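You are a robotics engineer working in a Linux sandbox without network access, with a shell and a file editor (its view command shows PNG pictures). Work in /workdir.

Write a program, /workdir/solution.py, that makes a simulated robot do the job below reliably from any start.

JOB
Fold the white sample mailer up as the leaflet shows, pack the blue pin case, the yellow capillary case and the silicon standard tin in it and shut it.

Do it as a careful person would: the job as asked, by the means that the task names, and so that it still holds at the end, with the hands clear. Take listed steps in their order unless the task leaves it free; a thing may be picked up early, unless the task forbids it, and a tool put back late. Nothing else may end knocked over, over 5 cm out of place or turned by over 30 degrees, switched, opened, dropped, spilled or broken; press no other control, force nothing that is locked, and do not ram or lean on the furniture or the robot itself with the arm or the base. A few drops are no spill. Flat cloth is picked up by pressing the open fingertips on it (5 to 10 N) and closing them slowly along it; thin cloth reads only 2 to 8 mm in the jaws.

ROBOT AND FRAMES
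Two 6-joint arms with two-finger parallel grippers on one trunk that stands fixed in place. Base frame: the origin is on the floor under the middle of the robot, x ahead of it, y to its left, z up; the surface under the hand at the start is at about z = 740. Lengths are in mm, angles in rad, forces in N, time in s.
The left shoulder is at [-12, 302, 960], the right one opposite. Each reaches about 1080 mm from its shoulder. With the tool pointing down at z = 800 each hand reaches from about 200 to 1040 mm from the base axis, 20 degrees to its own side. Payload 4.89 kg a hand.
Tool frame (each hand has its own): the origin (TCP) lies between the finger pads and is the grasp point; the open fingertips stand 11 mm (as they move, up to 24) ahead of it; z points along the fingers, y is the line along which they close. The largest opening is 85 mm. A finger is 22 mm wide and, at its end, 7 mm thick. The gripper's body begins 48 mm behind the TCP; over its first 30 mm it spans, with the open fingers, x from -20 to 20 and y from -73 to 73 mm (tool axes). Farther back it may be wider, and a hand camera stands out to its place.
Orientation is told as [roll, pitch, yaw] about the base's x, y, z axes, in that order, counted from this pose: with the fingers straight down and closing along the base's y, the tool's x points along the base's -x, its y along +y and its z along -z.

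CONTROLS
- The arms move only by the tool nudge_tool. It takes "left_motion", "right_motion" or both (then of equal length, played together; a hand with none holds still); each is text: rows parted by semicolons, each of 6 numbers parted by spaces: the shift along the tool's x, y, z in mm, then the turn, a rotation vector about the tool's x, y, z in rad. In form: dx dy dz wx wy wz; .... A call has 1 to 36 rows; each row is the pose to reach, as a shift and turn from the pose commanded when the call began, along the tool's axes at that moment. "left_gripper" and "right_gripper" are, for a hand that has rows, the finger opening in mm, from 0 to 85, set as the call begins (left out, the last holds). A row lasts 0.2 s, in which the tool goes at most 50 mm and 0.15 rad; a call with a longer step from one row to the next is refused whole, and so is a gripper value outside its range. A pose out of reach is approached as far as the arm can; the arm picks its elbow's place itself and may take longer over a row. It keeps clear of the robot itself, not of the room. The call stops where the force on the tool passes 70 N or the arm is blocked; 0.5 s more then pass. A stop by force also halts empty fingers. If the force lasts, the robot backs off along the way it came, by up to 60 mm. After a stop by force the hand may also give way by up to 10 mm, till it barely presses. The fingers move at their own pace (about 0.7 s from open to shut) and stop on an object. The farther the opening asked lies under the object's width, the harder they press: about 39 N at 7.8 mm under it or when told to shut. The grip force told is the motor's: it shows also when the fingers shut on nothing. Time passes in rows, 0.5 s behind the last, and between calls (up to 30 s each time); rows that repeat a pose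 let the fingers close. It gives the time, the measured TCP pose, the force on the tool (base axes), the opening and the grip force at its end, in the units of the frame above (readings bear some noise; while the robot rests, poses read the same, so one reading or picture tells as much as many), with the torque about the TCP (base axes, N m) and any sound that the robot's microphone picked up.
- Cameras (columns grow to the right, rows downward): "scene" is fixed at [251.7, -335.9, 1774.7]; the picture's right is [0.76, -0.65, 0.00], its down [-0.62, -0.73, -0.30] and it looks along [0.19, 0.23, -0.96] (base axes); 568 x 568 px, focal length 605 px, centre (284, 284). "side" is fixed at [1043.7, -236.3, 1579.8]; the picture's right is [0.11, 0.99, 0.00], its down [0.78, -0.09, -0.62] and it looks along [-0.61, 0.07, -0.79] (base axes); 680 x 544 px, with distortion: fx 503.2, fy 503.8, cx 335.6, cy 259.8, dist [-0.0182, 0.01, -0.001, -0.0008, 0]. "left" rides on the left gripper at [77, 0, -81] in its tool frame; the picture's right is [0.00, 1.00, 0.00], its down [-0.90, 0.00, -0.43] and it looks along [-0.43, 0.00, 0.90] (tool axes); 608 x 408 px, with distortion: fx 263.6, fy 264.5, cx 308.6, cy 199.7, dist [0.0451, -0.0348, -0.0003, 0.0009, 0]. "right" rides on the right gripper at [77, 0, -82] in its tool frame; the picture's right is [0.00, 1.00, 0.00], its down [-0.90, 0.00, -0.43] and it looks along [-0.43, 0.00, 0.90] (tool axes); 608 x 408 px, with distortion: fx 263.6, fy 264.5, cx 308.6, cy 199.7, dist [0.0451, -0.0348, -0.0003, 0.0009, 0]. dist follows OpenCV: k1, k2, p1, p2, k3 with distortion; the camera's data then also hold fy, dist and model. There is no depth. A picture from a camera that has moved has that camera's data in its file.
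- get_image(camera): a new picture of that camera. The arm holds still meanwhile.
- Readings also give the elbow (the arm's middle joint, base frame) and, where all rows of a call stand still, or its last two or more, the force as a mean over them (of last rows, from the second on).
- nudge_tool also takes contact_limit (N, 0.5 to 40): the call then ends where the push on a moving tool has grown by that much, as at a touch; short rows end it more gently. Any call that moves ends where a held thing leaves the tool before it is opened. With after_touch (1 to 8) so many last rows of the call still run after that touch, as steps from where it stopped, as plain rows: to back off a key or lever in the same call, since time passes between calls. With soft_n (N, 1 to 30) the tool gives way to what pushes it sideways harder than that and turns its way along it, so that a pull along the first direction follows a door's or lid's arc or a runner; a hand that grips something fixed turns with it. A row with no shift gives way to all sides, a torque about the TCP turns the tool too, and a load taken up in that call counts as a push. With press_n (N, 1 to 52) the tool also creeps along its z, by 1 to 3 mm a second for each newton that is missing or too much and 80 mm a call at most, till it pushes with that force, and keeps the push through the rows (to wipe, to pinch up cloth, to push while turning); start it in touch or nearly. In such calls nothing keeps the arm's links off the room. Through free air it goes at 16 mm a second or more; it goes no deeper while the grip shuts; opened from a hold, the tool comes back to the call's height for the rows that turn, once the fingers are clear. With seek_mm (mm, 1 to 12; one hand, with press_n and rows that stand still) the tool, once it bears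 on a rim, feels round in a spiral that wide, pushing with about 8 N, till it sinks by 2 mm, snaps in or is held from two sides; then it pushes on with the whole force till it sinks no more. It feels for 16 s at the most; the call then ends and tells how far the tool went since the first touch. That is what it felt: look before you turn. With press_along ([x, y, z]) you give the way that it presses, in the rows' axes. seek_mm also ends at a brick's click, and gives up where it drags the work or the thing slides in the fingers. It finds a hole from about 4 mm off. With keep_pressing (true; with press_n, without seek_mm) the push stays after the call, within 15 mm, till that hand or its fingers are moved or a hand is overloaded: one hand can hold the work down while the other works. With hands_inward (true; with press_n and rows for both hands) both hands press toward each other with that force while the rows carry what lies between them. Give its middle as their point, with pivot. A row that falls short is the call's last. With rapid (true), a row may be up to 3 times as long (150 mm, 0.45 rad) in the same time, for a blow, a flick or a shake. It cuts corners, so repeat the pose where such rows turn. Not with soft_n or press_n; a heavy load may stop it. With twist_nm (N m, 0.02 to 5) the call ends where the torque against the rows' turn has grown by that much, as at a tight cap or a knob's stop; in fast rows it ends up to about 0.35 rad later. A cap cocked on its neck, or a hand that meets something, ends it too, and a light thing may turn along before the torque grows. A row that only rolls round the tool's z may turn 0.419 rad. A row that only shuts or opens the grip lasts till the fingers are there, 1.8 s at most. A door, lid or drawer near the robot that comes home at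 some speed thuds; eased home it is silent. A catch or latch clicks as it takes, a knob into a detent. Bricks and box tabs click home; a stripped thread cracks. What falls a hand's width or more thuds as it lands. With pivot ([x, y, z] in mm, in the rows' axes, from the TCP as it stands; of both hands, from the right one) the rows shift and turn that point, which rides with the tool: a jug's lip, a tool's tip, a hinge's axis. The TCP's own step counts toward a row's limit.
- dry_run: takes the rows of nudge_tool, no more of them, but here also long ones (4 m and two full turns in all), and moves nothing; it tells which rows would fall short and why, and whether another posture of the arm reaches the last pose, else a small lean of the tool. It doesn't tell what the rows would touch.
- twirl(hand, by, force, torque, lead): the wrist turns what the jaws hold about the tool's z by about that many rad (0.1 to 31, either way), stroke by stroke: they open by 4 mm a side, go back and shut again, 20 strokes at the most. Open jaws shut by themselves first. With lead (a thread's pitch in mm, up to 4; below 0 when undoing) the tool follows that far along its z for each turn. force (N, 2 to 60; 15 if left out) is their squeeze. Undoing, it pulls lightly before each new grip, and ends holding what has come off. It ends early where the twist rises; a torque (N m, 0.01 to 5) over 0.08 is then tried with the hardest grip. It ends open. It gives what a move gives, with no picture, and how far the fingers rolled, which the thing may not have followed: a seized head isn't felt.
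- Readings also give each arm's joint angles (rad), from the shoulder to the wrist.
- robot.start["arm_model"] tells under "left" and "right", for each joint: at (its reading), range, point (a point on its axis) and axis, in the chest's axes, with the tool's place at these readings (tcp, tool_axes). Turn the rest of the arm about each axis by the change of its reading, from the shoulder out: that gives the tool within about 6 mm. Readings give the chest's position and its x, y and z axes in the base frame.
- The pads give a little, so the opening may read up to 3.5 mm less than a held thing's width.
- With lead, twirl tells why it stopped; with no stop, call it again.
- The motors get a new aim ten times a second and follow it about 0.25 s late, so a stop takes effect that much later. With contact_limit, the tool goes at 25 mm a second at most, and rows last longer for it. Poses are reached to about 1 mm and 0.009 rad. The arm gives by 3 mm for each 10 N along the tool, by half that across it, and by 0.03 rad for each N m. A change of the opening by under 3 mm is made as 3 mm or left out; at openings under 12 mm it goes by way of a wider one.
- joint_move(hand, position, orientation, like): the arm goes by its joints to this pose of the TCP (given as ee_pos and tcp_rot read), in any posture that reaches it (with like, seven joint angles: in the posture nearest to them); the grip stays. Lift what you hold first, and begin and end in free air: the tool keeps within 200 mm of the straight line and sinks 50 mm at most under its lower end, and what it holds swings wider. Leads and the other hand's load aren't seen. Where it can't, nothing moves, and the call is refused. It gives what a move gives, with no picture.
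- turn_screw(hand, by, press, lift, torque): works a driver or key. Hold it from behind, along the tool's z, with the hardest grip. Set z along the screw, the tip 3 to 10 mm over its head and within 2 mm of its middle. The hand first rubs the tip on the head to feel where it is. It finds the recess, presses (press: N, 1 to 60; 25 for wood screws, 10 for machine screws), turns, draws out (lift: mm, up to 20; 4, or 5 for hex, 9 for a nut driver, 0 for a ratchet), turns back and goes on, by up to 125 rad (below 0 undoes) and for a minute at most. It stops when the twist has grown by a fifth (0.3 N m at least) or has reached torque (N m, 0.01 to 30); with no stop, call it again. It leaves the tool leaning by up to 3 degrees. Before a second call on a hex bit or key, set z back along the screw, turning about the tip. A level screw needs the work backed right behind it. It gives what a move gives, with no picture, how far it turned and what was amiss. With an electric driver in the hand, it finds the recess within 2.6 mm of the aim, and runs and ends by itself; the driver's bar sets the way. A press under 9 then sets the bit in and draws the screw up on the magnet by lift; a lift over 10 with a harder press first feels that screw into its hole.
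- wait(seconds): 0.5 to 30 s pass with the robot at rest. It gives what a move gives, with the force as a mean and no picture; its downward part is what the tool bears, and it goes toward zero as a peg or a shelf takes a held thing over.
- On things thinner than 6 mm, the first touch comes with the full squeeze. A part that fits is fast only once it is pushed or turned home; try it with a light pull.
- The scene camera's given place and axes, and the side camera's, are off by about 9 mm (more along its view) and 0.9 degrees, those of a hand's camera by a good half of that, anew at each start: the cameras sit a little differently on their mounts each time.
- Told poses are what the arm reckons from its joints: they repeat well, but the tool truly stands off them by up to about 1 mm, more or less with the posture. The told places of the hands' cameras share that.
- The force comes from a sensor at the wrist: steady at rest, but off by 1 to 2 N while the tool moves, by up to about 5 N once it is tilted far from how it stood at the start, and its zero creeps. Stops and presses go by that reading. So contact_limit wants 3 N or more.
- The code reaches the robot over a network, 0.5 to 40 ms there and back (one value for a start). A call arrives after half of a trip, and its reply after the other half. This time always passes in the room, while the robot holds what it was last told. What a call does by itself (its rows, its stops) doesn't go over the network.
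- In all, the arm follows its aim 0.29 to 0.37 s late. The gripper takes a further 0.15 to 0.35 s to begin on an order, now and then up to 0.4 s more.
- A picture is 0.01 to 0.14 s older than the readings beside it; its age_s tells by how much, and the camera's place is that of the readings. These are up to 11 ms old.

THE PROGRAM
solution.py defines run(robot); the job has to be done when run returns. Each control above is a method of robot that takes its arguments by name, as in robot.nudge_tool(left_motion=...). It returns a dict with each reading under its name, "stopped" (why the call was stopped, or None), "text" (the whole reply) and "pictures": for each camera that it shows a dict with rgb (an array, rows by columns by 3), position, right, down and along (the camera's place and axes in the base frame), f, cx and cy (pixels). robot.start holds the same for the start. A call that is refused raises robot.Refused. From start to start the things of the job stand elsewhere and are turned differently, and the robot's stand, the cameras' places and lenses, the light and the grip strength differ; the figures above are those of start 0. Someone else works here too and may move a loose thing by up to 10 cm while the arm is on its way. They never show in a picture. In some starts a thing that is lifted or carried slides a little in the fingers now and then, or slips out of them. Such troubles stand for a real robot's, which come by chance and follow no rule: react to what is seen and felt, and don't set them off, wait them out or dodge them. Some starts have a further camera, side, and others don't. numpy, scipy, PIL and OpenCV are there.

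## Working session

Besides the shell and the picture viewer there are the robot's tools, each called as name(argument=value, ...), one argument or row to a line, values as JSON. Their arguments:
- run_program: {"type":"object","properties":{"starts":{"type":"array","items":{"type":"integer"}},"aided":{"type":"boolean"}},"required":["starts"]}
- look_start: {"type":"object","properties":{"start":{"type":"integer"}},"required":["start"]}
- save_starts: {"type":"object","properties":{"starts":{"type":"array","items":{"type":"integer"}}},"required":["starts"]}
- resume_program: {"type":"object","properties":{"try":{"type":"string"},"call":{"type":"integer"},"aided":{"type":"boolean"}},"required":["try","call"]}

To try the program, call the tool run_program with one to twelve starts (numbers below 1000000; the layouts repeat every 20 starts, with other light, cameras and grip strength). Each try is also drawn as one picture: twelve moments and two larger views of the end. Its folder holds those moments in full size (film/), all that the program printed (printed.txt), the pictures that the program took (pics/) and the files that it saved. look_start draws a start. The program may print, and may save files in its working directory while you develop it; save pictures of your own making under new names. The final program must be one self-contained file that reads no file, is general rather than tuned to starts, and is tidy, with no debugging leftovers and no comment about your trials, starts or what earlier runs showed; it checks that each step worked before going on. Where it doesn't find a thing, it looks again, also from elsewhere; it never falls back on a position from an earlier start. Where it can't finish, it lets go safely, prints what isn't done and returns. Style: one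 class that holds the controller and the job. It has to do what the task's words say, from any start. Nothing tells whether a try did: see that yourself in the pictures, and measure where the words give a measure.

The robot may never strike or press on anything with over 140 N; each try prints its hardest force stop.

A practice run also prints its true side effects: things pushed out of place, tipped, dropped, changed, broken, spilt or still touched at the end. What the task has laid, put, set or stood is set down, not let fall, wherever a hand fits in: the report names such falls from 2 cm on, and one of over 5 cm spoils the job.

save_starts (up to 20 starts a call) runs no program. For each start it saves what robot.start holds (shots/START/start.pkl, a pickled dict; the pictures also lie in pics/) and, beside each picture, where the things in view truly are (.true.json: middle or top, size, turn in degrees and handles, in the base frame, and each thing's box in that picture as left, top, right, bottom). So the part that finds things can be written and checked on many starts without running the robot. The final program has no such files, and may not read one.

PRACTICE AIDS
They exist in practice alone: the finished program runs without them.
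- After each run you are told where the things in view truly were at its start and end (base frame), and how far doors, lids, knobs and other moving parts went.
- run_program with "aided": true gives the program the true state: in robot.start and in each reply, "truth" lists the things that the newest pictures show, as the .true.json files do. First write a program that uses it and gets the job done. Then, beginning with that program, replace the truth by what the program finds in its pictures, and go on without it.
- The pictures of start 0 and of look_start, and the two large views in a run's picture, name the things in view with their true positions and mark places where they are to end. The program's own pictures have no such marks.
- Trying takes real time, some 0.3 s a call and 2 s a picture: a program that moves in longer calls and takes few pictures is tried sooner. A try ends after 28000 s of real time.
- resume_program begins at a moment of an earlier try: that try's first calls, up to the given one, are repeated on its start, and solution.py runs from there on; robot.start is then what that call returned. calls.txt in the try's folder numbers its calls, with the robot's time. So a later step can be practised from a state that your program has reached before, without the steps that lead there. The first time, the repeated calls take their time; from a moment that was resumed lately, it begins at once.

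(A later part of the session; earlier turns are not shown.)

```bash
cd /workdir; sed -n 1,480p src/c_job.py
```

```text
# ---------------------------------------------------------------- the fingertips' paths: point, tool axes, point of the tool

def front_wall_path(side, angles):
    crease = np.array([-51.5, side * 40, CARD / 2])
    for angle in angles:
        lean = np.interp(angle, [25, 70, 146], [0, 20, 28])
        axes = tool(0, -lean)
        if angle + lean < 90:
            point = swing(crease, (-1, 0, 0), UP, 68, angle)[0] + 13 * axes[:, 2]
        else:
            point = swing(crease, (-1, 0, 0), UP, 55, angle)[0]
        yield point, axes, tip() + [-11, 0, 0]


def pinch_pose(side, y, lean, wall, pitch=0.0, roll=0.0):
    """A pinch on the front wall, with the base tipped onto the back wall by pitch or onto a side wall by roll."""
    point = swing(np.array([-52.75, side * y, CARD / 2]), (-1, 0, 0), UP, 38, wall)[0]
    spin, corner = turn((-side * roll, pitch, 0), 1), np.array([51.5, side * 88, CARD / 2])
    return corner + spin @ (point - corner), spin @ turn((0, 1, 0), wall - 90) @ turn((side, 0, 0), lean) @ tool(side * -90)


def back_wall_path(side, angles):
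    """The fingertip swings the back wall over by the lid's wing, and ends on the wall itself."""
    for angle in angles:
        axes = tool(side * np.interp(angle, [30, 60], [19, 0]), np.interp(angle, [65, 100, 120, 146], [22, 15, 25, 15]),
                    side * np.interp(angle, [10, 55, 120, 135], [0, 25, 25, 10]))
        crease = np.array([51.5, side * np.interp(angle, [30, 60, 120, 126, 136], [104, 98, 98, 65, 30]), CARD / 2])
        radius = np.interp(angle, [4, 25, 60, 95, 120, 126, 136], [144, 134, 128, 124, 116, 106, 57])
        yield swing(crease, (1, 0, 0), UP, radius, angle)[0], axes, tip() + [11, 0, 0]


def ear_path(side, end, angles):
    """end is -1 for the front wall's ear and 1 for the back wall's. The path rises, to carry the ear over the base's slot."""
    slant = 7 if end > 0 else 14
    rise, inward = turn((0, end, 0), slant) @ UP, turn((0, end, 0), slant - 90) @ UP
    crease = np.array([end * 51.5, side * 84.7, CARD / 2]) + 14 * rise
    for angle in angles:
        if end > 0:
            axes = tool(side * np.interp(angle, [45, 120], [-90, 0]), np.interp(angle, [-30, 0, 25, 50, 90, 160], [18, 12, -4, -16, -14, -18]),
                        side * np.interp(angle, [50, 90, 130, 160], [37, 27, 15, 8]))
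            radius = np.interp(angle, [30, 90], [40, 33])
        else:
            axes = tool(0, np.interp(angle, [0, 60, 120], [-15, -10, 5]), side * np.interp(angle, [0, 45, 105, 135, 160], [5, 32, 32, 20, 10]))
            radius = np.interp(angle, [40, 80, 130, 168], [35, 31, 31, 35])
        point, onward = swing(crease, (0, side, 0), inward, radius, angle)
        yield point, axes, foremost(axes, onward)


def wing_path(side, angles):
    """The path allows for the lid, which gives way as its wing is pushed."""
    for angle in angles:
        crease, along, inward = lid_frame(np.interp(angle, [0, 30, 60, 90, 120, 165], [-10, -3, -5, -14, -26, -38]))
        axes = tool(0, np.interp(angle, [0, 45, 90, 165], [15, 10, 5, 0]), side * np.interp(angle, [0, 45, 90, 130, 165], [15, 25, 28, 12, 0]))
        point, onward = swing(crease + 48 * along + [0, side * 77, 0], (0, side, 0), inward, 46, angle)
        yield point, axes, foremost(axes, onward)


class MailerPacker:
    """Moves the hands, keeps track of the mailer and takes the job's steps in their order."""

    def __init__(self, robot):
        self.robot = robot
        self.now = dict(robot.start)
        self.aim = {side: self.measured(side) for side in HAND}
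        self.mounts = {side: np.zeros(7) for side in HAND}
        self.state = {**dict(zip(POSE, WORKING_PLACE)), **dict.fromkeys(NAMES[1:] + ['tipped'], 0.0)}
        self.loose = set()
        self.room_at = None
        self.place = None
        self.holder = None
        self.carried = None
        self.clicked = False

    # ---- moving the hands

    @property
    def origin(self):
        return np.array([self.state['x'], self.state['y'], TABLE])

    @property
    def axes(self):
        return turn(UP, self.state['heading'])

    def note(self, reply):
        self.now.update(reply)
        self.clicked |= 'click' in reply['text']

    def reading(self, side, name):
        return np.array(self.now[f'{HAND[side]}_{name}'], float)

    def measured(self, side):
        return self.reading(side, 'ee_pos'), Rotation.from_euler('xyz', self.reading(side, 'tcp_rot')).as_matrix() @ DOWN

    def at(self, point, axes, offset=tip()):
        """The TCP pose that puts a point of the tool on a point of the mailer's frame."""
        return self.origin + self.axes @ (np.asarray(point, float) - axes @ offset), self.axes @ axes

    def where(self, side, offset):
        """Where a point of the tool is in the mailer's frame."""
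        place, axes = self.measured(side)
        return (place + axes @ offset - self.origin) @ self.axes

    def shifted(self, side, by):
        place, axes = self.aim[side]
        return place + self.axes @ np.asarray(by, float), axes

    def settle(self, *sides):
        self.aim.update({side: self.measured(side) for side in sides})

    def drive(self, paths, opening=None, step=40.0, **options):
        """Takes each hand through its poses. Returns whether a touch, if one was asked for, ended the move."""
        rows = {side: between(self.aim[side], poses, step) for side, poses in paths.items()}
        count = max(map(len, rows.values()))
        rows = {side: poses + poses[-1:] * (count - len(poses)) for side, poses in rows.items()}
        for first in range(0, count, 36):
            call = {f'{HAND[side]}_gripper': float(opening) for side in rows if opening is not None}
            call.update({f'{HAND[side]}_motion': motion_text(self.aim[side], poses[first:first + 36]) for side, poses in rows.items()})
            self.note(self.robot.nudge_tool(**call, **options))
            self.aim.update({side: poses[first:first + 36][-1] for side, poses in rows.items()})
            stopped = self.now['stopped']
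            if stopped or 'press_n' in options:
                self.settle(*rows)
            if stopped and 'left the tool' in stopped and not self.carried:
                passed = first + int(re.search(r'row (\d+)|$', stopped)[1] or 1) - 1
                return self.drive({side: poses[passed:] for side, poses in rows.items()}, opening, step, **options)
            if stopped and 'as was asked' not in stopped:
                raise Trouble(stopped)
            if stopped:
                return True
        return False

    def move(self, side, poses, opening=None, step=40.0, **options):
        return self.drive({side: poses}, opening, step, **options)

    def travel(self, side, poses, opening=None, step=40.0):
        """A move that ends at rest in free air."""
        self.move(side, poses + poses[-1:], opening, step)
        self.settle(side)
        if np.linalg.norm(self.aim[side][0] - poses[-1][0]) > 15:
            raise Trouble(f'the {HAND[side]} hand did not get to its place')

    def follow(self, side, path, **options):
        if self.move(side, [self.at(*pose) for pose in path], step=25, **options):
            raise Trouble('the flap has caught on something')

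    def push(self, side, poses, direction, newtons, **options):
        along = self.axes @ unit(direction) @ self.aim[side][1]
        if 'keep_pressing' in options:
            self.holder = side
        self.move(side, poses, press_n=newtons, press_along=along.tolist(), **options)

    def grip(self, side, opening):
        """Sets the fingers, and returns the opening at which they stop."""
        self.move(side, [self.aim[side]] * 4, opening)
        return self.reading(side, 'grip_width')

    def wait(self, seconds):
        self.note(self.robot.wait(seconds=seconds))

    def park(self, *sides, x=-30, y=230):
        """Takes hands high up on their own sides, from where their cameras see the mailer."""
        paths = {}
        for side in sides:
            (place, axes), end = self.aim[side], self.origin + [x, side * y, 314]
            if np.linalg.norm(place - end) > 15:
                paths[side] = [(np.array([*(0.8 * place + 0.2 * end)[:2], max(place[2], TABLE + 220)]), axes), (end, DOWN), (end, DOWN)]
        if paths:
            self.drive(paths, 15)
            self.settle(*paths)

    def release(self, side):
        """Opens fingers that pinch the card. They stop pressing first, or they would drag it as they open."""
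        if 0.8 < self.reading(side, 'grip_width') < 20:
            if self.reading(side, 'ft_force')[2] > 12:
                self.push(side, [self.aim[side]] * 6, -UP, 1)
            self.grip(side, 32)

    def let_go(self, side):
        self.release(side)
        self.move(side, [self.shifted(side, height * UP) for height in (20, 150)])
        self.settle(side)

    def put_back(self):
        """Returns what a hand carries to the place from which it took it."""
        (side, (place, axes)), self.carried = self.carried, None
        if self.reading(side, 'grasp_force') > 5:
            self.travel(side, [self.shifted(side, 80 * UP), (place + 150 * UP, axes), (place + 20 * UP, axes)], step=25)
            self.move(side, [(place - 4 * UP, axes)], step=3, contact_limit=3.5)
            self.grip(side, self.reading(side, 'grip_width') + 12)

    def withdraw(self):
        """Draws both hands back from the work, last the one that holds it down."""
        self.settle(*HAND)
        if self.carried:
            self.put_back()
        for side in sorted(HAND, key=lambda side: side == self.holder):
            if self.aim[side][0][2] < TABLE + 280:
                self.release(side)
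                place, axes = self.aim[side]
                back = place - 50 * axes[:, 2]
                self.move(side, [(back, axes), (np.array([*back[:2], max(back[2], TABLE + 200)]), axes)], step=20, contact_limit=25)
                self.settle(side)

    # ---- looking

    def look(self, side):
        """A view from a hand's camera, without the parts that the other wrist and the two black grippers hide."""
        view = make_view(self.robot.get_image(camera=HAND[side])['pictures'][HAND[side]], side)
        view.camera = mounted(view, self.mounts[side])
        place, axes = self.measured(-side)
        spine = place - np.outer(np.arange(0, 331, 15), axes[:, 2])
        grippers = covered(view, spine[:9], 70)
        grippers[int(view.lens[1, 2]) + 10:] = True
        view.shown[covered(view, spine[8:], 55) | grippers & view.dark] = 0
        return view

    def outlooks(self):
        """The views of both hands, from one pair of places after another."""
        for x, y in ((-30, 230), (50, 330), (-70, 380), (30, 150)):
            self.park(*HAND, x=x, y=y)
            yield [self.look(side) for side in HAND]

    def survey(self):
        """Finds the flat blank, calibrates the cameras on it and notes where the table is bare."""
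        for views in self.outlooks():
            state = search(mailer_marks, self.state, views, 240, 8, np.arange(-90, 91, 3.0), 1)[0]
            mounts = {side: np.zeros(7) for side in HAND}
            state = fit(mailer_marks, state, POSE, views, (12, 8, 5, 3), mounts)
            if agreement(mailer_marks, state, views) < 0.55:
                continue
            self.state, self.mounts = state, mounts
            self.park(*HAND)
            for side in HAND:
                for x, y, z, yaw, back in ((20, 130, 250, -90, 0), (60, 70, 240, 0, 20), (0, 0, 270, 80, 0), (-60, 90, 200, -20, -15)):
                    axes = tool(side * yaw, back)
                    self.travel(side, [(self.origin + self.axes @ [60, 0, 0] + [x, side * y, z] - axes @ tip(), axes)], 85)
                    views.append(self.look(side))
                self.park(side)
            self.state = fit(mailer_marks, state, POSE, views, (12, 8, 5, 3, 2), self.mounts)
            if min(agreement(mailer_marks, self.state, [view]) for view in views) > 0.55:
                self.room_at = bare_table(self.state, views)
                return
        raise Failure('the flat mailer was not found')

    def observe(self):
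        """Takes the hands out of the way and measures the mailer, wherever it now is."""
        for views in self.outlooks():
            starts = [self.state] + search(mailer_marks, self.state, views, 39, 3, np.arange(-9, 10, 3.0), 1)
            trials = [measure_mailer(start, views, self.loose) for start in starts]
            if max(agreement(mailer_marks, trial, views) for trial in trials) < 0.62:
                trials += [measure_mailer(trial, views, self.loose)
                           for trial in search(mailer_marks, self.state, views, 132, 6, np.arange(-45, 46, 3.0), 3)]
            best = max(trials, key=lambda trial: merit(mailer_marks, trial, views))
            if agreement(mailer_marks, best, views) > 0.48:
                self.state = best
                self.park(*HAND)
                return
        raise Failure('the mailer was not found again')

    def glance(self, side):
        """Checks with one hand's camera that the mailer is still where it was, and corrects its place."""
        views = [self.look(side)]
        state = measure_mailer(self.state, views, ())
        if agreement(mailer_marks, state, views) < 0.38:
            raise Trouble('the mailer is not where it was')
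        self.state = state

    # ---- holding the mailer and raising its flaps

    def press_down(self, side, offset, level, newtons):
        """A leaning tool is pressed partly along itself, so that it does not drag the card sideways as it gives."""
        self.push(side, [self.aim[side]] * 7, self.aim[side][1][:, 2] @ self.axes - UP, newtons, keep_pressing=True)
        if self.reading(side, 'ft_force')[2] < newtons / 2 or abs(self.where(side, offset)[2] - level) > 7:
            raise Trouble(f'the {HAND[side]} hand does not bear on the mailer')

    def hold(self, side, x, y, axes, opening=85):
        """Presses the card on the table with the open fingertips."""
        self.travel(side, [self.at((x, y, 170), axes, tip(opening))], opening)
        self.glance(side)
        self.travel(side, [self.at((x, y, z), axes, tip(opening)) for z in (170, CARD + 11)])
        self.press_down(side, tip(opening), CARD + 2, 40)

    def hold_ear(self, side):
        """Pulls the back wall upright by its ear, else the other ear stands in the side wall's way, and presses the base down."""
        def pose(wall, above=0):
            spin, crease = turn((0, 1, 0), 85 - wall), np.array([51.5, side * 84.7, CARD / 2])
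            return self.at(crease + spin @ [-40 - above * 0.15, 0, 5 + above], spin @ tool(0, -8))
        wall = self.state['back']
        self.travel(side, [pose(wall, 160)], 50)
        self.glance(side)
        self.travel(side, [pose(wall, above) for above in (150, 60, 0)])
        if not 0.8 < self.grip(side, 0) < 6:
            raise Trouble('the ear is not between the fingers')
        self.move(side, [pose(angle) for angle in np.linspace(wall, 85, 6)])
        self.press_down(side, tip(), CARD + 1, 40)
        self.state['back'] = 88

    def hold_wall(self, side):
        """Takes a finished side wall between the fingers and presses it on the table."""
        axes = tool(0, -5)
        self.travel(side, [self.at((-5, side * 84.5, 150), axes, tip(30))], 36)
        self.glance(side)
        self.travel(side, [self.at((-5, side * 84.5, z), axes, tip(30)) for z in (140, 80, 40, 12)])
        if not 6.5 < self.grip(side, 6) < 14:
            raise Trouble('the side wall is not between the fingers')
        self.push(side, [self.aim[side]] * 5, -UP, 25, keep_pressing=True)

    def hold_ridge(self, side):
        """Presses on top of a finished side wall, leaning away from the lid's wings."""
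        axes, offset = tool(side * -90, 0, side * 28), tip(58) + [-5, 0, 0]
        self.travel(side, [self.at((-12, side * 125, 170), axes, offset)], 58)
        self.glance(side)
        self.travel(side, [self.at((-12, side * 88.5, z), axes, offset) for z in (100, 76)])
        self.press_down(side, offset, 68, 28)

    def pinch(self, side, point, axes):
        """Takes the standing front wall between the fingers."""
        self.travel(side, [self.at(point + [-10, 0, 130], axes)], 36)
        self.glance(side)
        self.travel(side, [self.at(point - back * axes[:, 2], axes) for back in (70, 0)], step=20)
        if not 0.8 < self.grip(side, 0) < 6:
            raise Trouble('the front wall is not between the fingers')

    # ---- the long walls

    def hold_for_front_wall(self):
        """Holds the base with the hand that is worse placed for the front wall, and returns the other one."""
        heading = self.state['heading']
        side = 1 if (heading > 0) == (abs(heading) < 38) else -1
        self.park(side, y=380)
        self.hold(-side, 28, side * 10, tool(0, 30))
        self.travel(side, [self.at((-135, side * 50, 130), tool())], 0)
        self.glance(side)
        return side

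    def raise_front_wall(self):
        """Presses a fingertip against the flat wall's far edge, and carries that edge along its arc by friction."""
        side = self.hold_for_front_wall()
        crease, flat = np.array([-51.5, side * 40, CARD / 2]), np.array([-1.0, 0, 0])
        corner, start = foremost(tool(), -flat), (crease + 73 * flat)[:2]
        self.travel(side, [self.at((*start, z), tool(), corner) for z in (60, 5)], 0)
        if not (self.move(side, [self.at((*start, -6), tool(), corner)], step=2, contact_limit=4)
                and self.move(side, [self.shifted(side, -14 * flat)], step=1, contact_limit=3)):
            raise Trouble("the fingertip missed the front wall's edge")
        for newtons in (8.5, 17):
            self.push(side, [self.aim[side]] * 6, -flat, newtons)
        for low, high, rows in ((0, 10, 8), (10, 26, 9), (26, 46, 8), (46, 66, 7)):
            arc = [swing(crease, flat, UP, 68, angle)[0] for angle in np.linspace(low, high, rows + 1)]
            way = unit(2 * crease - arc[0] - arc[-1])
            self.push(side, [self.shifted(side, point - arc[0]) for point in arc[1:]], way, 17)
            if self.reading(side, 'ft_force') @ self.axes @ way > -2:
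                raise Trouble("the front wall's edge slipped off the fingertip")
        self.travel(side, [self.shifted(side, 12 * UP + away * flat) for away in (0, 55)])
        self.park(side, y=380)
        self.let_go(-side)

    def fold_front_wall(self):
        side = self.hold_for_front_wall()
        path = list(front_wall_path(side, np.linspace(21, 146, 18)))
        self.travel(side, [self.at(path[0][0] + [-12, 0, z], *path[0][1:]) for z in (40, 0)])
        self.follow(side, path)
        self.wait(8)
        self.follow(side, front_wall_path(side, np.linspace(130, 65, 6)))
        self.park(side, y=380)
        self.let_go(-side)

    def raise_back_wall(self):
        """One hand holds the flat back wall down while the other tips the base up against it."""
        def tipping(first, last):
            return [pinch_pose(side, 40, 0, wall - 0.43 * (pitch - start), pitch) for pitch in np.linspace(first, last, 12)]
        side, wall, start = 1 if self.state['y'] > 2 * self.state['heading'] else -1, self.state['front'], self.state['tipped']
        self.pinch(side, *pinch_pose(side, 40, 0, wall, start))
        axes = tool(side * 90, 26, side * -22)
        self.travel(-side, [self.at((94, -side * y, z), axes, foremost(axes, -UP)) for y, z in ((130, 170), (74, 70), (74, 9))], 0)
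        self.press_down(-side, foremost(axes, -UP), CARD, 25)
        self.follow(side, tipping(start, 84))
        self.wait(5)
        self.follow(side, tipping(84, 42))
        self.let_go(-side)
        self.follow(side, tipping(42, 0))
        self.let_go(side)
        self.state['tipped'] = 0.0

    def fold_back_wall(self):
        side = 1 if self.state['heading'] > 25 else -1
        path = list(back_wall_path(side, np.linspace(min(28, self.state['back'] - 8), 146, 25)))
        self.travel(side, [self.at(path[0][0] + shift, *path[0][1:]) for shift in ([35, side * 20, 70], [25, 0, 0])], 0)
        self.hold(-side, 0, -side * 195, tool(side * 60), 60)
        self.glance(side)
        self.follow(side, path)
        self.wait(8)
        self.follow(side, back_wall_path(side, np.linspace(140, 70, 12)))
        self.travel(side, [self.shifted(side, (0, side * 90, 30))])
        self.let_go(-side)

    # ---- the place where both hands reach all of the mailer

    def choose_place(self):
        """The pose nearest to the best one to which the mailer can slide over bare table, with room round it."""
        here = np.array([self.state[name] for name in POSE])
        bar, behind = dots(rectangle(100, 458), 10)[0], dots(rectangle(130, 200), 12)[0] + [120, 0, 0]

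        def room(points, pose):
            return self.room_at((points @ turn(UP, pose[2]).T)[:, :2] + pose[:2]).min()

        def cost(pose):
            on_the_way = min(room(bar, here + (pose - here) * share) for share in np.linspace(0.2, 1, 9))
            x, y, heading = pose - WORKING_PLACE
            elbows_bent_further = abs(0.07 * y + 0.4 * heading) - 0.13 * x
            return (np.linalg.norm([x / 40, y / 40, heading / 6]) + max(0, elbows_bent_further - 6) * 1.5
                    + max(0, 6 - on_the_way) / 2 + max(0, 15 - room(behind, pose)) / 5)
        return min(np.array(list(product(range(390, 481, 10), range(-70, 71, 10), range(-12, 13, 3))), float), key=cost)

    def in_place(self):
        return self.place is None or (np.abs([self.state[name] for name in POSE] - self.place) < [15, 20, 6]).all()

    def slide(self):
        """Pinches the front wall and slides the mailer to its place."""
        side = 1 if self.state['y'] + self.place[1] > 0 else -1
        point, axes = pinch_pose(side, 32, 0, self.state['front'])
        self.pinch(side, point, axes)
        here, poses = np.array([self.state[name] for name in POSE]), []
        for pose in np.linspace(here, self.place, 16):
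            self.state.update(zip(POSE, pose))
            poses.append(self.at(point, axes))
        self.move(side, poses, step=12)
        self.let_go(side)
        self.observe()

    # ---- the ears and the side walls

    def fold_ears(self, side):
        self.hold(-side, -4, -side * 75, tool(0, -8))
        for end, name in ((1, f'{HAND[side]} back ear'), (-1, f'{HAND[side]} front ear')):
            if self.state[name] >= LEAST_EAR:
                continue
            self.glance(side)
            path = list(ear_path(side, end, np.linspace(-30, 160, 16)))
            above = ([45, side * 25, 160], [20, side * 10, 50]) if end > 0 else ([-15, side * 10, 130], [-10, side * 5, 40])
            self.travel(side, [self.at(path[0][0] + shift, *path[0][1:]) for shift in (*above, 0)], 0)
            self.follow(side, path[1:], contact_limit=12)
            self.wait(2)
            self.follow(side, path[-3:6:-2])
            self.travel(side, [self.shifted(side, (-10 * (end > 0), side * 10, 30)), self.at((-30, side * 140, 150), tool(side * -30))])
            self.state[name] = 83
        self.let_go(-side)

    def raise_side_wall(self, side):
        """Sets the front wall upright and rocks the mailer over a side wall's crease, so that the table bends that wall up."""
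        way = [pinch_pose(side, 55, 35, 91, roll=roll) for roll in np.linspace(0, 62, 13)]
        self.park(-side, y=330)
        self.pinch(side, *pinch_pose(side, 55, 35, self.state['front']))
        self.follow(side, way)
        self.wait(5)
        self.follow(side, way[::-1])
        self.let_go(side)

    def fold_side_wall(self, side):
        """Rolls a raised side wall's liner over the ears and presses the liner's tab into its slot."""
        if self.state[f'{HAND[-side]} wall'] > 80:
            self.hold_wall(-side)
        else:
            self.hold_ear(-side)
        self.glance(side)
        self.crease_ridge(side)
        self.roll_liner(side)
        self.lock_liner(side)
        self.let_go(-side)
        self.state.update({f'{HAND[side]} ridge': 92, f'{HAND[side]} liner': 88})

    def crease_ridge(self, side):
        """Pushes the side wall upright and bends it over the top of the ears, so that it folds there first."""
        way = [(88 + radius * np.cos(angle), radius * np.sin(angle), 20)
               for radius, angle in zip((130, 115, 98, 90, 88), np.radians((12, 35, 50, 62, 74)))]
        way += [(98, 87, 20), (90, 87, 16), (80, 85, 10), (73, 78, 4), (71, 70, 0), (71, 63, 0), (71, 59, 0)]
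        poses = [self.at((0, side * y, z), tool(0, 0, side * lean)) for y, z, lean in way]
        self.travel(side, [self.at((0, side * 238, z), tool(0, 0, side * 20)) for z in (130, 31)], 0)
        self.move(side, poses[:6], step=14)
```

```bash
cd /workdir; sed -n 480,752p src/c_job.py
```

```text
        self.move(side, poses[:6], step=14)
        self.move(side, poses[6:], step=5)
        self.move(side, poses[-2:2:-1], step=10)
        self.travel(side, [self.shifted(side, (0, side * 10, 40))])

    def roll_liner(self, side):
        """The inner finger folds the liner down and draws it against the ears, while the outer one backs the wall."""
        def pad(y, z, opening=34, lean=0):
            return self.at((0, side * y, z), tool(0, 0, side * lean), tip(opening) + [0, -side * opening / 2, 0])
        axes, lead = tool(0, 0, side * 15), tip(45) + [0, -side * 29.5, 0]
        self.travel(side, [self.at((0, side * 155, z), axes, lead) for z in (125, 75)], 45)
        way = ((150, 75), (125, 82), (100, 85), (78, 81), (62, 73), (56, 64))
        self.move(side, [self.at((0, side * y, z), axes, lead) for y, z in way], step=8)
        self.move(side, [pad(62, 48, 37, 8)] * 3, 37, step=5)
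        self.move(side, [pad(58, 34), pad(57, 16)], 34, step=5)
        self.move(side, [pad(68, 18)], step=3)

    def lock_liner(self, side):
        """The inner fingertip draws the liner over its slot, rising so that the tab does not jam, and the palm's edge presses it in."""
        def pad(y, z):
            return self.at((24, side * y, z), tool(0, -25, side * -4), tip(22) + [0, -side * 11, 0])
        self.move(side, [pad(73, 17)], step=8)
        self.move(side, [pad(73, 17), pad(74, 20), pad(80, 24), pad(86, 24), pad(86, 24)], 22, step=2)
        self.push(side, [self.aim[side]] * 12, -UP, 40)
        self.move(side, [self.shifted(side, (0, -side * 7, 22))], step=8)
        self.move(side, [self.shifted(side, (-40, -side * 6, 90))], step=25)
        self.settle(side)

    def fix(self, angles):
        """Notes the angles of creases that are now locked in place."""
        self.state.update(angles)
        self.loose -= set(angles)

    # ---- packing

    def open_lid(self):
        """Bends the lid back, out of the hands' way."""
        self.hold_ridge(-1)
        self.glance(1)
        poses = []
        for angle in np.linspace(8, -54, 12):
            crease, along, inward = lid_frame(angle)
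            poses.append(self.at(crease + 146 * along + [0, 42, 0] + inward * CARD / 2, tool(), tip() + [-11, 0, 0]))
        self.travel(1, [self.at((-20, 70, 215), tool()), poses[0]], 0)
        self.move(1, poses, step=15)
        self.move(1, poses[-2:3:-1], step=15)
        self.travel(1, [self.shifted(1, (-10, 0, 50))])
        self.let_go(-1)

    def find(self, item):
        for views in self.outlooks():
            found = find_item(item, views)
            if found:
                self.park(*HAND)
                return found
        raise Trouble(f'the {item.name} was not found')

    def take(self, side, item, place, axes, depth):
        """Lowers the open fingers till they feel what an item lies on, and grips it. False if something is in the way."""
        opening = item.width + 20
        self.move(side, [(place - 35 * UP, axes)], step=3, contact_limit=4)
        level = self.aim[side][0][2] + THICK - depth + tip(item.width)[2] - tip(opening)[2]
        if level > place[2] + 9:
            return False
        self.move(side, [(np.array([*place[:2], level]), axes)], step=5)
        if abs(self.grip(side, item.width - 5) - item.width) > 4:
            self.grip(side, opening)
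            raise Trouble(f'the {item.name} is not between the fingers')
        return True

    def draw_clear(self, side, item, place, axes, berth):
        """Takes a case by whichever end the hand can get at and moves it that way, clear of what stands beside it."""
        along = unit(axes[:, 0] * [1, 1, 0])
        for end in (-28, 28):
            aside = place + (end - berth.ahead) * along
            self.travel(side, [(point + 150 * UP, axes) for point in (place, aside)])
            if self.take(side, item, aside, axes, berth.depth):
                held = self.aim[side][0]
                self.move(side, [(held + shift, axes) for shift in (4 * UP, 4 * UP + end * along, end * along)], step=5)
                self.grip(side, item.width + 20)
                return

    def pick_up(self, side, item, found, berth):
        """Comes down on an item in stages, looking each time, and lifts it in a grip that suits its berth."""
        def grasp():
            turned = 0 if item.round else (found['heading'] - self.state['heading'] - side * berth.yaw + 90) % 180 - 90
            axes = tool(self.state['heading'] + turned + side * berth.yaw) @ turn((0, 1, 0), berth.lean)
            middle = np.array([found['x'], found['y'], found['top'] - berth.depth])
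            return middle - axes @ tip(item.width) + berth.ahead * unit(axes[:, 0] * [1, 1, 0]), axes
        place, axes = grasp()
        self.travel(side, [(place + height * UP, axes) for height in (220, 150)], item.width + 20)
        for _ in range(4):
            found = find_item(item, [self.look(side)], found)
            if not found:
                raise Trouble(f'the {item.name} is not where it was')
            place, axes = grasp()
            above = place + 35 * UP
            if np.linalg.norm(above - self.aim[side][0]) < 5 or self.move(side, [(above, axes)] * 2, step=5, contact_limit=6):
                break
        if not self.take(side, item, place, axes, berth.depth):
            if not item.round:
                self.draw_clear(side, item, place, axes, berth)
            raise Trouble(f'something was in the way to the {item.name}')
        self.carried = side, self.aim[side]
        self.travel(side, [self.shifted(side, height * UP) for height in (10, 160)], step=25)

    def pack(self, item, berth):
        found = self.find(item)
        side = 1 if found['y'] > self.state['y'] else -1
        self.pick_up(side, item, found, berth)
        axes, offset = tool(side * berth.yaw, berth.lean), tip(item.width)
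        point = np.array(berth.middle) + (THICK - berth.depth) * UP + berth.ahead * unit(axes[:, 0] * [1, 1, 0])
        self.travel(side, [self.at((-40, side * 200, 130), axes, offset)], step=30)
        self.glance(-side)
        self.travel(side, [self.at(point + shift, axes, offset) for shift in ([-15, 0, 110], [-10, 0, 90], [0, 0, 70], [0, 0, 18])], step=20)
        if self.reading(side, 'grasp_force') < 5:
            raise Trouble(f'the {item.name} has slipped from the fingers')
        self.move(side, [self.at(point - 4 * UP, axes, offset)], step=3, contact_limit=3.5)
        self.carried = None
        self.grip(side, item.width + 6)
        self.travel(side, [self.at(point + height * UP, axes, offset) for height in (12, 24, 70)], step=20)
        if item is YELLOW:
            self.make_room(side)
        self.travel(side, [self.shifted(side, (-20, 0, 70))])

    def make_room(self, side):
        """Pushes the yellow case toward the front wall, where open fingers would not fit, to make room for the tin."""
        axes, level = tool(0, -15), CARD + THICK + 7
        self.travel(side, [self.at((x, 0, z), axes) for x, z in ((0, 120), (34, 75), (34, 55), (34, level))], 0)
        self.move(side, [self.at((6, 0, level), axes)], step=5)
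        self.travel(side, [self.at((14, 0, z), axes) for z in (level + 2, 90)])

    def is_packed(self, item, berth):
        """Looks into the box: the item has to lie there clear of the ways of the lid's wings and tuck."""
        for side in HAND:
            self.travel(side, [self.at((20, side * 10, 170), tool())], 15)
            x, y, top = self.origin + self.axes @ berth.middle + THICK * UP
            found = find_item(item, [self.look(side)], {'x': x, 'y': y, 'heading': self.state['heading'] + berth.yaw}, top)
            self.park(side)
            if found:
                rim = dots(item.outline)[0] @ turn(UP, found['heading']).T + [found['x'], found['y'], 0]
                return within(rectangle(94, 146), (rim - self.origin) @ self.axes - [5, 0, 0]).all()
        return False

    # ---- shutting

    def fold_wing(self, side):
        self.hold_ridge(-side)
        self.glance(side)
        path = list(wing_path(side, np.linspace(0, 156, 12)))
        self.travel(side, [self.at(path[0][0] + shift, *path[0][1:]) for shift in ([20, side * 70, 90], [35, side * 45, 10], [35, 0, 0])], 0)
        self.follow(side, path)
        self.wait(2)
        self.follow(side, path[-2:4:-1])
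        self.travel(side, [self.shifted(side, (0, side * 40, 60))])
        self.let_go(-side)

    def fold_tuck(self):
        """Takes the tuck loosely between the fingers and turns it over."""
        def fork(lid, tuck, radius=29):
            return self.at(on_tuck(lid, tuck, radius) + [0, -15, 0], tool(90, -lid - tuck))
        self.hold_ridge(1)
        self.glance(-1)
        lid, tuck = self.state['lid'], self.state['tuck']
        self.travel(-1, [self.at((60, -120, 270), tool(45)), fork(lid, tuck, 95), fork(lid, tuck)], 64)
        self.grip(-1, 3.5)
        self.move(-1, [fork(*stage) for stage in ((-25, 20), (-32, 45), (-40, 70), (-47, 100)) if stage[1] > tuck], step=12)
        self.wait(2)
        self.move(-1, [fork(-35, 80), fork(-20, 62)], step=12)
        self.grip(-1, 50)
        self.travel(-1, [fork(-20, 62, 85), self.at((0, -120, 270), tool(45))])
        self.let_go(1)

    def shut_lid(self):
        """The front finger curls the tuck in behind the front wall, then the rear one presses the lid home."""
        def curl(lid, tuck, lean):
            point = on_tuck(lid, tuck, 42) - CARD / 2 * lid_frame(lid + tuck)[2]
            return self.at(point + [0, -15, 0], tool(90, lean), tip(50) + [0, 25, 0])

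        def press(lid, lean):
            crease, along, inward = lid_frame(lid)
            return self.at(crease + 58 * along - CARD / 2 * inward + [0, -15, 0], tool(90, lean), tip(50) - [0, 25, 0])
        self.hold_ridge(1)
        self.glance(-1)
        lid, tuck = min(self.state['lid'], 45), self.state['tuck']
        place, axes = curl(lid - 6, tuck - 12, 0)
        self.travel(-1, [self.at((20, -15, 265), tool(90)), (np.array([*place[:2], TABLE + 275]), axes), (place, axes)], 50)
        stages = ((-10, 68, 0), (5, 76, 0), (20, 86, 0), (30, 96, 0), (40, 107, -4), (48, 114, -11), (53, 115, -16), (58, 113, -20))
        self.move(-1, [curl(*stage) for stage in stages if stage[0] > lid], step=6)
        self.move(-1, [press(*stage) for stage in ((64, -12), (70, 0), (80, 8), (91, 15))], step=5, contact_limit=16)
        self.travel(-1, [self.shifted(-1, 60 * UP)])
        self.let_go(1)
        self.state['tuck'] = 89

    # ---- the job

    def achieve(self, act, done, creases):
        """Acts and looks at the outcome, a few times if need be. creases has the angles that the act should leave."""
        for _ in range(6):
            try:
                if not self.in_place():
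                    self.slide()
                act()
                self.state.update(creases)
            except Trouble as trouble:
                print(f'Trying again: {trouble}.')
                self.withdraw()
            self.observe()
            if done():
                return
        raise Failure('it did not work in six attempts')

    def fold(self, act, creases, least, usual):
        """Works on creases till they all rest at the least angle or beyond."""
        def done():
            return self.state['tipped'] < 4 and all(self.state[name] / least >= 1 for name in creases)
        self.loose |= set(creases)
        if not done():
            self.achieve(act, done, dict.fromkeys(creases, usual))

    def fold_long_walls(self):
        self.fold(self.raise_front_wall, ['front'], 20, 33)
        self.fold(self.fold_front_wall, ['front'], 68, 83)
        self.loose.add('tipped')
        self.fold(self.raise_back_wall, ['back'], 20, 40)
        self.fix({'tipped': 0.0})
        self.fold(self.fold_back_wall, ['back'], 68, 83)
        self.place = self.choose_place()

    def fold_all_ears(self):
        for side in (-1, 1):
            self.fold(partial(self.fold_ears, side), [f'{HAND[side]} back ear', f'{HAND[side]} front ear'], LEAST_EAR, 83)

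    def fold_side_walls(self):
        for side in (-1, 1):
            name = HAND[side]
            self.fold(partial(self.raise_side_wall, side), [f'{name} wall'], 20, 30)
            self.clicked = False
            self.achieve(partial(self.fold_side_wall, side), lambda: self.clicked and self.state[f'{name} wall'] > 84, {f'{name} wall': 90})
            self.fix({f'{name} wall': 90, f'{name} ridge': 92, f'{name} liner': 88, f'{name} back ear': 90, f'{name} front ear': 90})

    def pack_items(self):
        self.fold(self.open_lid, ['lid'], -12, -22)
        for item, berth in BERTHS:
            self.achieve(partial(self.pack, item, berth), partial(self.is_packed, item, berth), {})

    def fold_lid_flaps(self):
        for side in HAND:
            self.fold(partial(self.fold_wing, side), [f'{HAND[side]} wing'], 84, 97)
        self.fold(self.fold_tuck, ['tuck'], 40, 54)

    def shut(self):
        self.fold(self.shut_lid, ['lid'], 86, 90)

    def run(self):
        steps = [('find the mailer', self.survey), ('fold the long walls up', self.fold_long_walls),
                 ('fold the ears in', self.fold_all_ears), ('lock the side walls', self.fold_side_walls),
                 ('pack the two cases and the tin', self.pack_items), ("fold the lid's wings and tuck", self.fold_lid_flaps),
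                 ('shut the lid', self.shut)]
        for index, (_, step) in enumerate(steps):
            try:
                step()
            except (Failure, Trouble, self.robot.Refused) as reason:
                print(f'Not done ({reason}): ' + '; '.join(what for what, _ in steps[index:]) + '.')
                with suppress(Trouble, self.robot.Refused):
                    self.withdraw()
                    self.park(*HAND)
                return
        print('The mailer is folded, packed and shut.')


def run(robot):
    MailerPacker(robot).run()
```

```bash
cd /workdir; cat src/b_vision.py; cat dev/build.py
```

```text
# ---------------------------------------------------------------- finding edges in pictures

def make_view(picture, hand):
    """A picture freed of distortion, with its camera and the derivatives by which edges are found."""
    lens = np.array([[picture['f'], 0, picture['cx']], [0, picture.get('fy', picture['f']), picture['cy']], [0, 0, 1]])
    rgb = cv2.undistort(np.ascontiguousarray(picture['rgb']), lens, np.array(picture.get('dist', np.zeros(5)), float))
    log = np.log(rgb.astype(np.float32) + 10)
    log -= np.median(log[log.mean(2) >= np.median(log.mean(2))], 0)
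    light = cv2.GaussianBlur(log.mean(2), (0, 0), 0.8)
    warmth = cv2.GaussianBlur(log[..., 0] - log[..., 2], (0, 0), 1.2)
    black = ((light < np.percentile(light, 70) - 0.75) & (np.abs(warmth) < 0.45)).astype(np.uint8)
    dark, void = (cv2.dilate(mask.astype(np.uint8), np.ones((9, 9))) > 0
                  for mask in (cv2.morphologyEx(black, cv2.MORPH_OPEN, np.ones((7, 7))), rgb.max(2) == 0))

    def derive(image, *orders):
        return [cv2.Sobel(image, -1, dx, dy) / (8 if dx + dy == 1 else 4) for dx, dy in orders]
    return SimpleNamespace(
        hand=hand, lens=lens, log=log, dark=dark, shown=1 - void.astype(np.float32),
        slopes=np.dstack(derive(light, (1, 0), (0, 1)) + derive(1.5 * warmth, (1, 0), (0, 1))),
        bends=np.dstack(derive(light, (2, 0), (1, 1), (0, 2))), position=np.array(picture['position'], float),
        axes=np.array([picture['right'], picture['down'], picture['along']], float))


def mounted(view, mount):
    """A view's camera, corrected by its mount's shift (mm), turn (degrees) and zoom (per cent)."""
    zoom = np.diag([1 + mount[6] / 100, 1 + mount[6] / 100, 1])
    return SimpleNamespace(place=view.position + mount[:3] @ view.axes, matrix=view.lens @ zoom @ turn(mount[3:6], 1) @ view.axes)


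def pixels(camera, points):
    seen = (points - camera.place) @ camera.matrix.T
    return seen[..., :2] / np.maximum(seen[..., 2:], 1)


def covered(view, centres, radius):
    """The part of a view that balls round the centres would cover."""
    mask = np.zeros(view.shown.shape, np.uint8)
    for centre in centres:
        depth = (centre - view.camera.place) @ view.axes[2]
        if depth > 60:
            cv2.circle(mask, pixels(view.camera, centre).astype(int).tolist(), int(view.lens[0, 0] * radius / depth), 1, -1)
    return mask > 0


def sample(image, uv):
    uv = np.ascontiguousarray(np.clip(uv, -9, 9999), np.float32)
    return cv2.remap(image, uv.reshape(len(uv), -1, 2), None, cv2.INTER_LINEAR).reshape(uv.shape[:-1] + image.shape[2:])


def step_strength(slopes, nx, ny):
    """How sharply light and warmth change along the direction (nx, ny)."""
    lx, ly, wx, wy = np.moveaxis(slopes, -1, 0)
    return np.maximum(np.hypot(lx * nx + ly * ny, wx * nx + wy * ny) - 0.7 * np.abs(lx * ny - ly * nx), 0)


def line_strength(bends, nx, ny):
    """How strong a dark line runs across the direction (nx, ny)."""
    xx, xy, yy = np.moveaxis(bends, -1, 0)
    return np.maximum(0.6 * (xx * nx * nx + 2 * xy * nx * ny + yy * ny * ny), 0)


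def clearness(strength):
    return strength ** 2 / (strength ** 2 + 0.02 ** 2)


def edge_normals(camera, points, along):
    """The normals in the picture of edges through the points; zero for an edge that is seen end on."""
    normal = (pixels(camera, points + along) - pixels(camera, points))[:, ::-1] * [1, -1]
    length = np.linalg.norm(normal, axis=1, keepdims=True)
    return normal / np.maximum(length, 1e-6) * (length > 0.2)


def mailer_marks(state, camera):
    """The points of the mailer's edges that it turns to a camera. Cut edges show as dark lines, the others as steps."""
    spins, shifts = frames(state)
    spin = spins[EDGES.panel]
    points = np.einsum('nij,nj->ni', spin, EDGES.point) + shifts[EDGES.panel]
    out, face, ray = np.einsum('nij,nj->ni', spin, EDGES.out), spin[:, :, 2], camera.place - points
    ray /= np.linalg.norm(ray, axis=1, keepdims=True)
    normal = edge_normals(camera, points, np.cross(out, face))
    thickness = np.abs(((pixels(camera, points + CARD * face) - pixels(camera, points)) * normal).sum(1))
    line = (EDGES.kind == SLOT) | (EDGES.kind == CUT) & ((ray * out).sum(1) > 0) & (thickness > 1.1)
    shown = normal.any(1) & ((EDGES.kind < 0) | (np.abs([state.get(name, 0) for name in NAMES])[EDGES.kind] > 35))
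    for index, (_, _, outline) in enumerate(PANELS.values()):
        start, way = (points - shifts[index]) @ spins[index], ray @ spins[index]
        reach = -start[:, 2] / np.where(np.abs(way[:, 2]) < 1e-6, 1e-6, way[:, 2])
        shown &= ~((reach > 2) & (EDGES.panel != index) & within(outline, start + reach[:, None] * way, 1.5))
    local = (EDGES.point + (~line * np.sign((ray * face).sum(1)))[:, None] * CARD / 2 * UP)[shown]
    panel = EDGES.panel[shown]

    def place(state):
        spins, shifts = frames(state)
        return np.einsum('nij,nj->ni', spins[panel], local) + shifts[panel]
    return SimpleNamespace(place=place, normal=normal[shown], line=line[shown])


def item_marks(item, state, camera):
    """The points of a case's outline as a camera sees it, or of the tin's top edge, since its bright side hardly shows."""
    rim, out = dots(item.outline, 3.0)
    spin, middle = turn(UP, state['heading']), np.array([state['x'], state['y'], state['top']])
    near = (((camera.place - middle) @ spin - rim) * out).sum(1, keepdims=True) > 0
    local = rim - 0.4 * out - (near & (not item.round)) * (THICK * UP + 0.7 * out)

    def place(state):
        return local @ turn(UP, state['heading']).T + [state['x'], state['y'], state['top']]
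    return SimpleNamespace(place=place, normal=edge_normals(camera, place(state), np.cross(out, UP) @ spin.T),
                           line=np.zeros(len(local), bool))


def match(view, camera, marks, state, reach):
    """Looks along the marks' normals for edges: where these lie, how clear they are, and which marks the view shows."""
    uv = pixels(camera, marks.place(state))
    offsets = np.arange(-reach - 0.5, reach + 0.6, 0.5)
    scan, (nx, ny) = uv[:, None] + offsets[:, None] * marks.normal[:, None], marks.normal.T[..., None]
    strength = sample(view.shown, scan) * np.where(marks.line[:, None], line_strength(sample(view.bends, scan), nx, ny),
                                                   step_strength(sample(view.slopes, scan), nx, ny))
    before, here, after, offsets = strength[:, :-2], strength[:, 1:-1], strength[:, 2:], offsets[1:-1]
    peak = clearness(here) * ((here > before) & (here >= after))
    best = np.arange(len(uv)), np.argmax(peak * here ** 0.3 * np.exp(-0.5 * (offsets / reach) ** 2), axis=1)
    vertex = 0.25 * (after - before)[best] / np.maximum((2 * here - before - after)[best], 1e-6)
    offset, shown = offsets[best[1]] + np.clip(vertex, -0.25, 0.25), sample(view.shown, uv) > 0.9
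    return SimpleNamespace(uv=uv + offset[:, None] * marks.normal, offset=offset, clear=peak[best] * shown, shown=shown)


def support(model, state, views, reach=1.5):
    """How many marks of a model the views show, and how many of these lie on clear edges."""
    found = [match(view, view.camera, model(state, view.camera), state, reach) for view in views]
    return (sum(one.shown.sum() for one in found),
            sum((one.clear * np.exp(-0.5 * (one.offset / reach) ** 2)).sum() for one in found))


def merit(model, state, views, reach=2.5):
    shown, met = support(model, state, views, reach)
    return met - 0.4 * shown


def agreement(model, state, views):
    shown, met = support(model, state, views)
    return met / (shown + 5)


def fit(model, state, free, views, reaches, mounts=None):
    """Moves the free values of a state till the model lies on the views' edges. Mounts, if given, are corrected too."""
    hands = list(mounts or {})
    prior = np.r_[[state[name] for name in free], np.zeros(7 * len(hands))]
    spread = np.r_[[5 if name in PANELS else 10 for name in free], [6, 6, 6, 0.7, 0.7, 0.7, 0.3] * len(hands)]
    values = np.concatenate([prior[:len(free)]] + [mounts[hand] for hand in hands])

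    def unpack(values):
        trial = dict(zip(hands, values[len(free):].reshape(-1, 7)))
        return {**state, **dict(zip(free, values))}, [mounted(view, trial[view.hand]) if hands else view.camera for view in views]

    for reach in reaches:
        now, cameras = unpack(values)
        marks = [model(now, camera) for camera in cameras]
        found = [match(view, camera, one, now, reach) for view, camera, one in zip(views, cameras, marks)]

        def misfit(values):
            trial, cameras = unpack(values)
            off = np.concatenate([edges.clear * ((pixels(camera, one.place(trial)) - edges.uv) * one.normal).sum(1)
                                  for camera, one, edges in zip(cameras, marks, found)])
            softened = np.sign(off) * reach / 4 * np.sqrt(np.log1p((4 * off / reach) ** 2))
            return np.r_[(values - prior) / spread, softened]
        values = least_squares(misfit, values, x_scale=spread, max_nfev=12).x
    if hands:
        mounts.update(zip(hands, values[len(free):].reshape(-1, 7)))
        for view in views:
            view.camera = mounted(view, mounts[view.hand])
    return unpack(values)[0]


def search(model, state, views, span, step, angles, count):
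    """The best few places of a model within a span of where the state has it, turned by any of the angles."""
    steps = np.arange(-span, span + 0.1, step)
    shifts = np.stack(np.meshgrid(steps, steps, [0.0], indexing='ij'), -1).reshape(-1, 3)
    scores = np.zeros((len(angles), len(shifts)), np.float32)
    for view in views:
        height, width = view.shown.shape
        maps = []
        for angle in np.arange(12) * np.pi / 12:
            clear = cv2.dilate(clearness(step_strength(view.slopes, np.cos(angle), np.sin(angle))).astype(np.float32), np.ones((5, 5)))
            maps.append(np.pad((cv2.GaussianBlur(clear, (0, 0), 2) - cv2.GaussianBlur(clear, (0, 0), 14)) * view.shown, 1))
        maps, moved = np.array(maps), (shifts @ view.camera.matrix.T).astype(np.float32)
        for score, angle in zip(scores, angles):
            turned = {**state, 'heading': state['heading'] + angle}
            marks = model(turned, view.camera)
            some = slice(None, None, 1 + len(marks.normal) // 250)
            seen = ((marks.place(turned)[some] - view.camera.place) @ view.camera.matrix.T).astype(np.float32)[:, None] + moved
            u, v = np.moveaxis(seen[..., :2] / np.maximum(seen[..., 2:], 1), -1, 0) + 1.5
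            way = np.round(np.arctan2(marks.normal[some, 1], marks.normal[some, 0]) * 12 / np.pi).astype(int) % 12
            score += maps[way[:, None], np.clip(v, 0, height + 1).astype(int), np.clip(u, 0, width + 1).astype(int)].mean(0)
    scores = scores.reshape(len(angles), len(steps), len(steps))
    peaks = np.argwhere(scores == maximum_filter(scores, 5))
    return [{**state, 'heading': state['heading'] + angles[k], 'x': state['x'] + steps[i], 'y': state['y'] + steps[j]}
            for k, i, j in peaks[np.argsort(-scores[tuple(peaks.T)])[:count]]]


def measure_mailer(state, views, creases):
    """The mailer near a state as the views show it. The given creases may have any angle."""
    creases = [name for name in state if name in creases]
    state = fit(mailer_marks, state, POSE, views, (8, 5))
    for reaches in ((4, 3), (3, 2)):
        for crease in creases:
            state = max([state] + [{**state, **shape} for shape in shapes(crease)], key=lambda trial: merit(mailer_marks, trial, views))
        state = fit(mailer_marks, state, POSE + creases, views, reaches)
    return state


def coloured_places(item, view, top):
    """The middles and long axes of patches that have an item's colour and size, if they are at the height top."""
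    tinted = item.tint(*np.moveaxis(cv2.GaussianBlur(view.log, (0, 0), 0.7), -1, 0)).astype(np.uint8)
    count, labels = cv2.connectedComponents(cv2.morphologyEx(tinted, cv2.MORPH_CLOSE, np.ones((5, 5))))
    for label in range(1, count):
        rows, columns = np.nonzero(labels == label)
        rays = np.column_stack([columns, rows, np.ones(len(rows))]) @ np.linalg.inv(view.camera.matrix).T
        falls = np.maximum(-rays[:, 2], 1e-3)
        depths = (view.camera.place[2] - top + THICK / 4) / falls
        (x, y), (length, width), angle = cv2.minAreaRect((view.camera.place + depths[:, None] * rays)[:, :2].astype(np.float32))
        if item.patch[0] < ((depths / view.lens[0, 0]) ** 2 / falls).sum() < item.patch[1] and 200 < x < 850 and abs(y) < 700:
            yield {'x': x, 'y': y, 'top': top, 'heading': angle + 90 * (width > length)}


def has_colour(item, state, view):
    """Whether a view shows an item's bright label, and its tint: as a stripe on the tin, all round the top of a case."""
    grid = np.stack(np.meshgrid(np.arange(-49, 50), np.arange(-25, 26), [0]), -1).reshape(-1, 3)
    top = grid[within(item.outline, grid, -1)]
    colours = sample(view.log, pixels(view.camera, top @ turn(UP, state['heading']).T + [state['x'], state['y'], state['top']]))
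    tinted = item.tint(*colours.T)
    coloured = tinted.mean() > 0.025 if item.round else tinted[~within(item.outline, top, -4)].mean() > 0.55
    return coloured and np.percentile(colours.mean(1), 75) > -0.3


def find_item(item, views, expected=None, top=ITEM_TOP):
    """The item as the best of the views shows it, or None. It is sought where its colour shows and where it is expected."""
    model, free, found = partial(item_marks, item), ['x', 'y', 'top'] + ['heading'] * (not item.round), []
    for view in views:
        trials = [{**expected, 'top': top}] if expected else []
        for patch in coloured_places(item, view, top):
            trials += [patch] + search(model, patch, [view], 27, 3, [0] if item.round else np.arange(-15, 16, 3), 5)
        for trial in trials:
            trial = fit(model, trial, free, [view], (4, 3, 2))
            if agreement(model, trial, [view]) > (0.6 if item.round else 0.7) and has_colour(item, trial, view):
                found.append((merit(model, trial, [view], 1.5) - 0.5 * abs(trial['top'] - top), trial))
    return max(found, key=lambda pair: pair[0])[1] if found else None


def bare_table(state, views):
    """A function that tells how far points lie inside the bare part of the table, from views of the flat blank."""
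    corner, pitch = np.array([100.0, -600.0]), 4.0
    grid = np.dstack([corner + pitch * np.moveaxis(np.mgrid[:180, :300], 0, -1), np.full((180, 300), TABLE)])
    local = (grid - [state['x'], state['y'], TABLE]) @ turn(UP, state['heading'])
    under, around = (np.any([within(outline, local, margin) for _, _, outline in PANELS.values()], 0) for margin in (6, 25))
    votes, looks = np.zeros(under.shape), np.zeros(under.shape)
    for view in views:
        uv = pixels(view.camera, grid)
        shown, colour = sample(view.shown, uv) > 0.9, sample(cv2.GaussianBlur(view.log, (0, 0), 1.5), uv)
        if (shown & around & ~under).any():
            colour = colour - np.median(colour[shown & around & ~under], 0)
            votes += shown & (np.abs(colour[..., 0] - colour[..., 2]) < 0.06) & (np.abs(colour.mean(2)) < 0.4)
            looks += shown
    bare = cv2.medianBlur((under | (votes > 0.4 * looks)).astype(np.uint8), 3)
    room = pitch * (distance_transform_edt(np.pad(bare, 1))[1:-1, 1:-1] - distance_transform_edt(1 - bare) - bare + 0.5)

    def room_at(points):
        index = np.clip(np.round((points - corner) / pitch).astype(int), 0, np.array(room.shape) - 1)
        return room[index[..., 0], index[..., 1]]
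    return room_at
"""build.py final | dev [ck=RUN:CALL] [watch=a,b] [stop=key,key]"""
import sys,glob,zlib,base64,re
src=''.join(open('/workdir/src/'+f).read() for f in ('a_model.py','b_vision.py','c_job.py'))
if sys.argv[1]=='dev':
    o=dict(a.split('=',1) for a in sys.argv[2:]); res={}
    for ck in filter(None,o.get('ck','').split(',')):
        run,c=ck.split(':'); d=glob.glob('/workdir/runs/%s*'%run)[0]
        res=base64.b64encode(zlib.compress(open('%s/ck%03d.pkl'%(d,int(c)),'rb').read())).decode()
    w=open('/workdir/dev/wrap.py').read().replace("RESUME.get(round(float(robot.start['clock']), 1)) if RESUME else None","RESUME")
    src+=w+'\nRESUME=%r\nWATCH=%r\nSTOP=%r\n'%(res or None,o.get('watch','').split(',') if o.get('watch') else [],o.get('stop','').split(','))+(open(o['extra']).read() if 'extra' in o else '')
open('/workdir/solution.py','w').write(src); compile(src,'solution.py','exec'); print('built',len(src.split('\n')))
```

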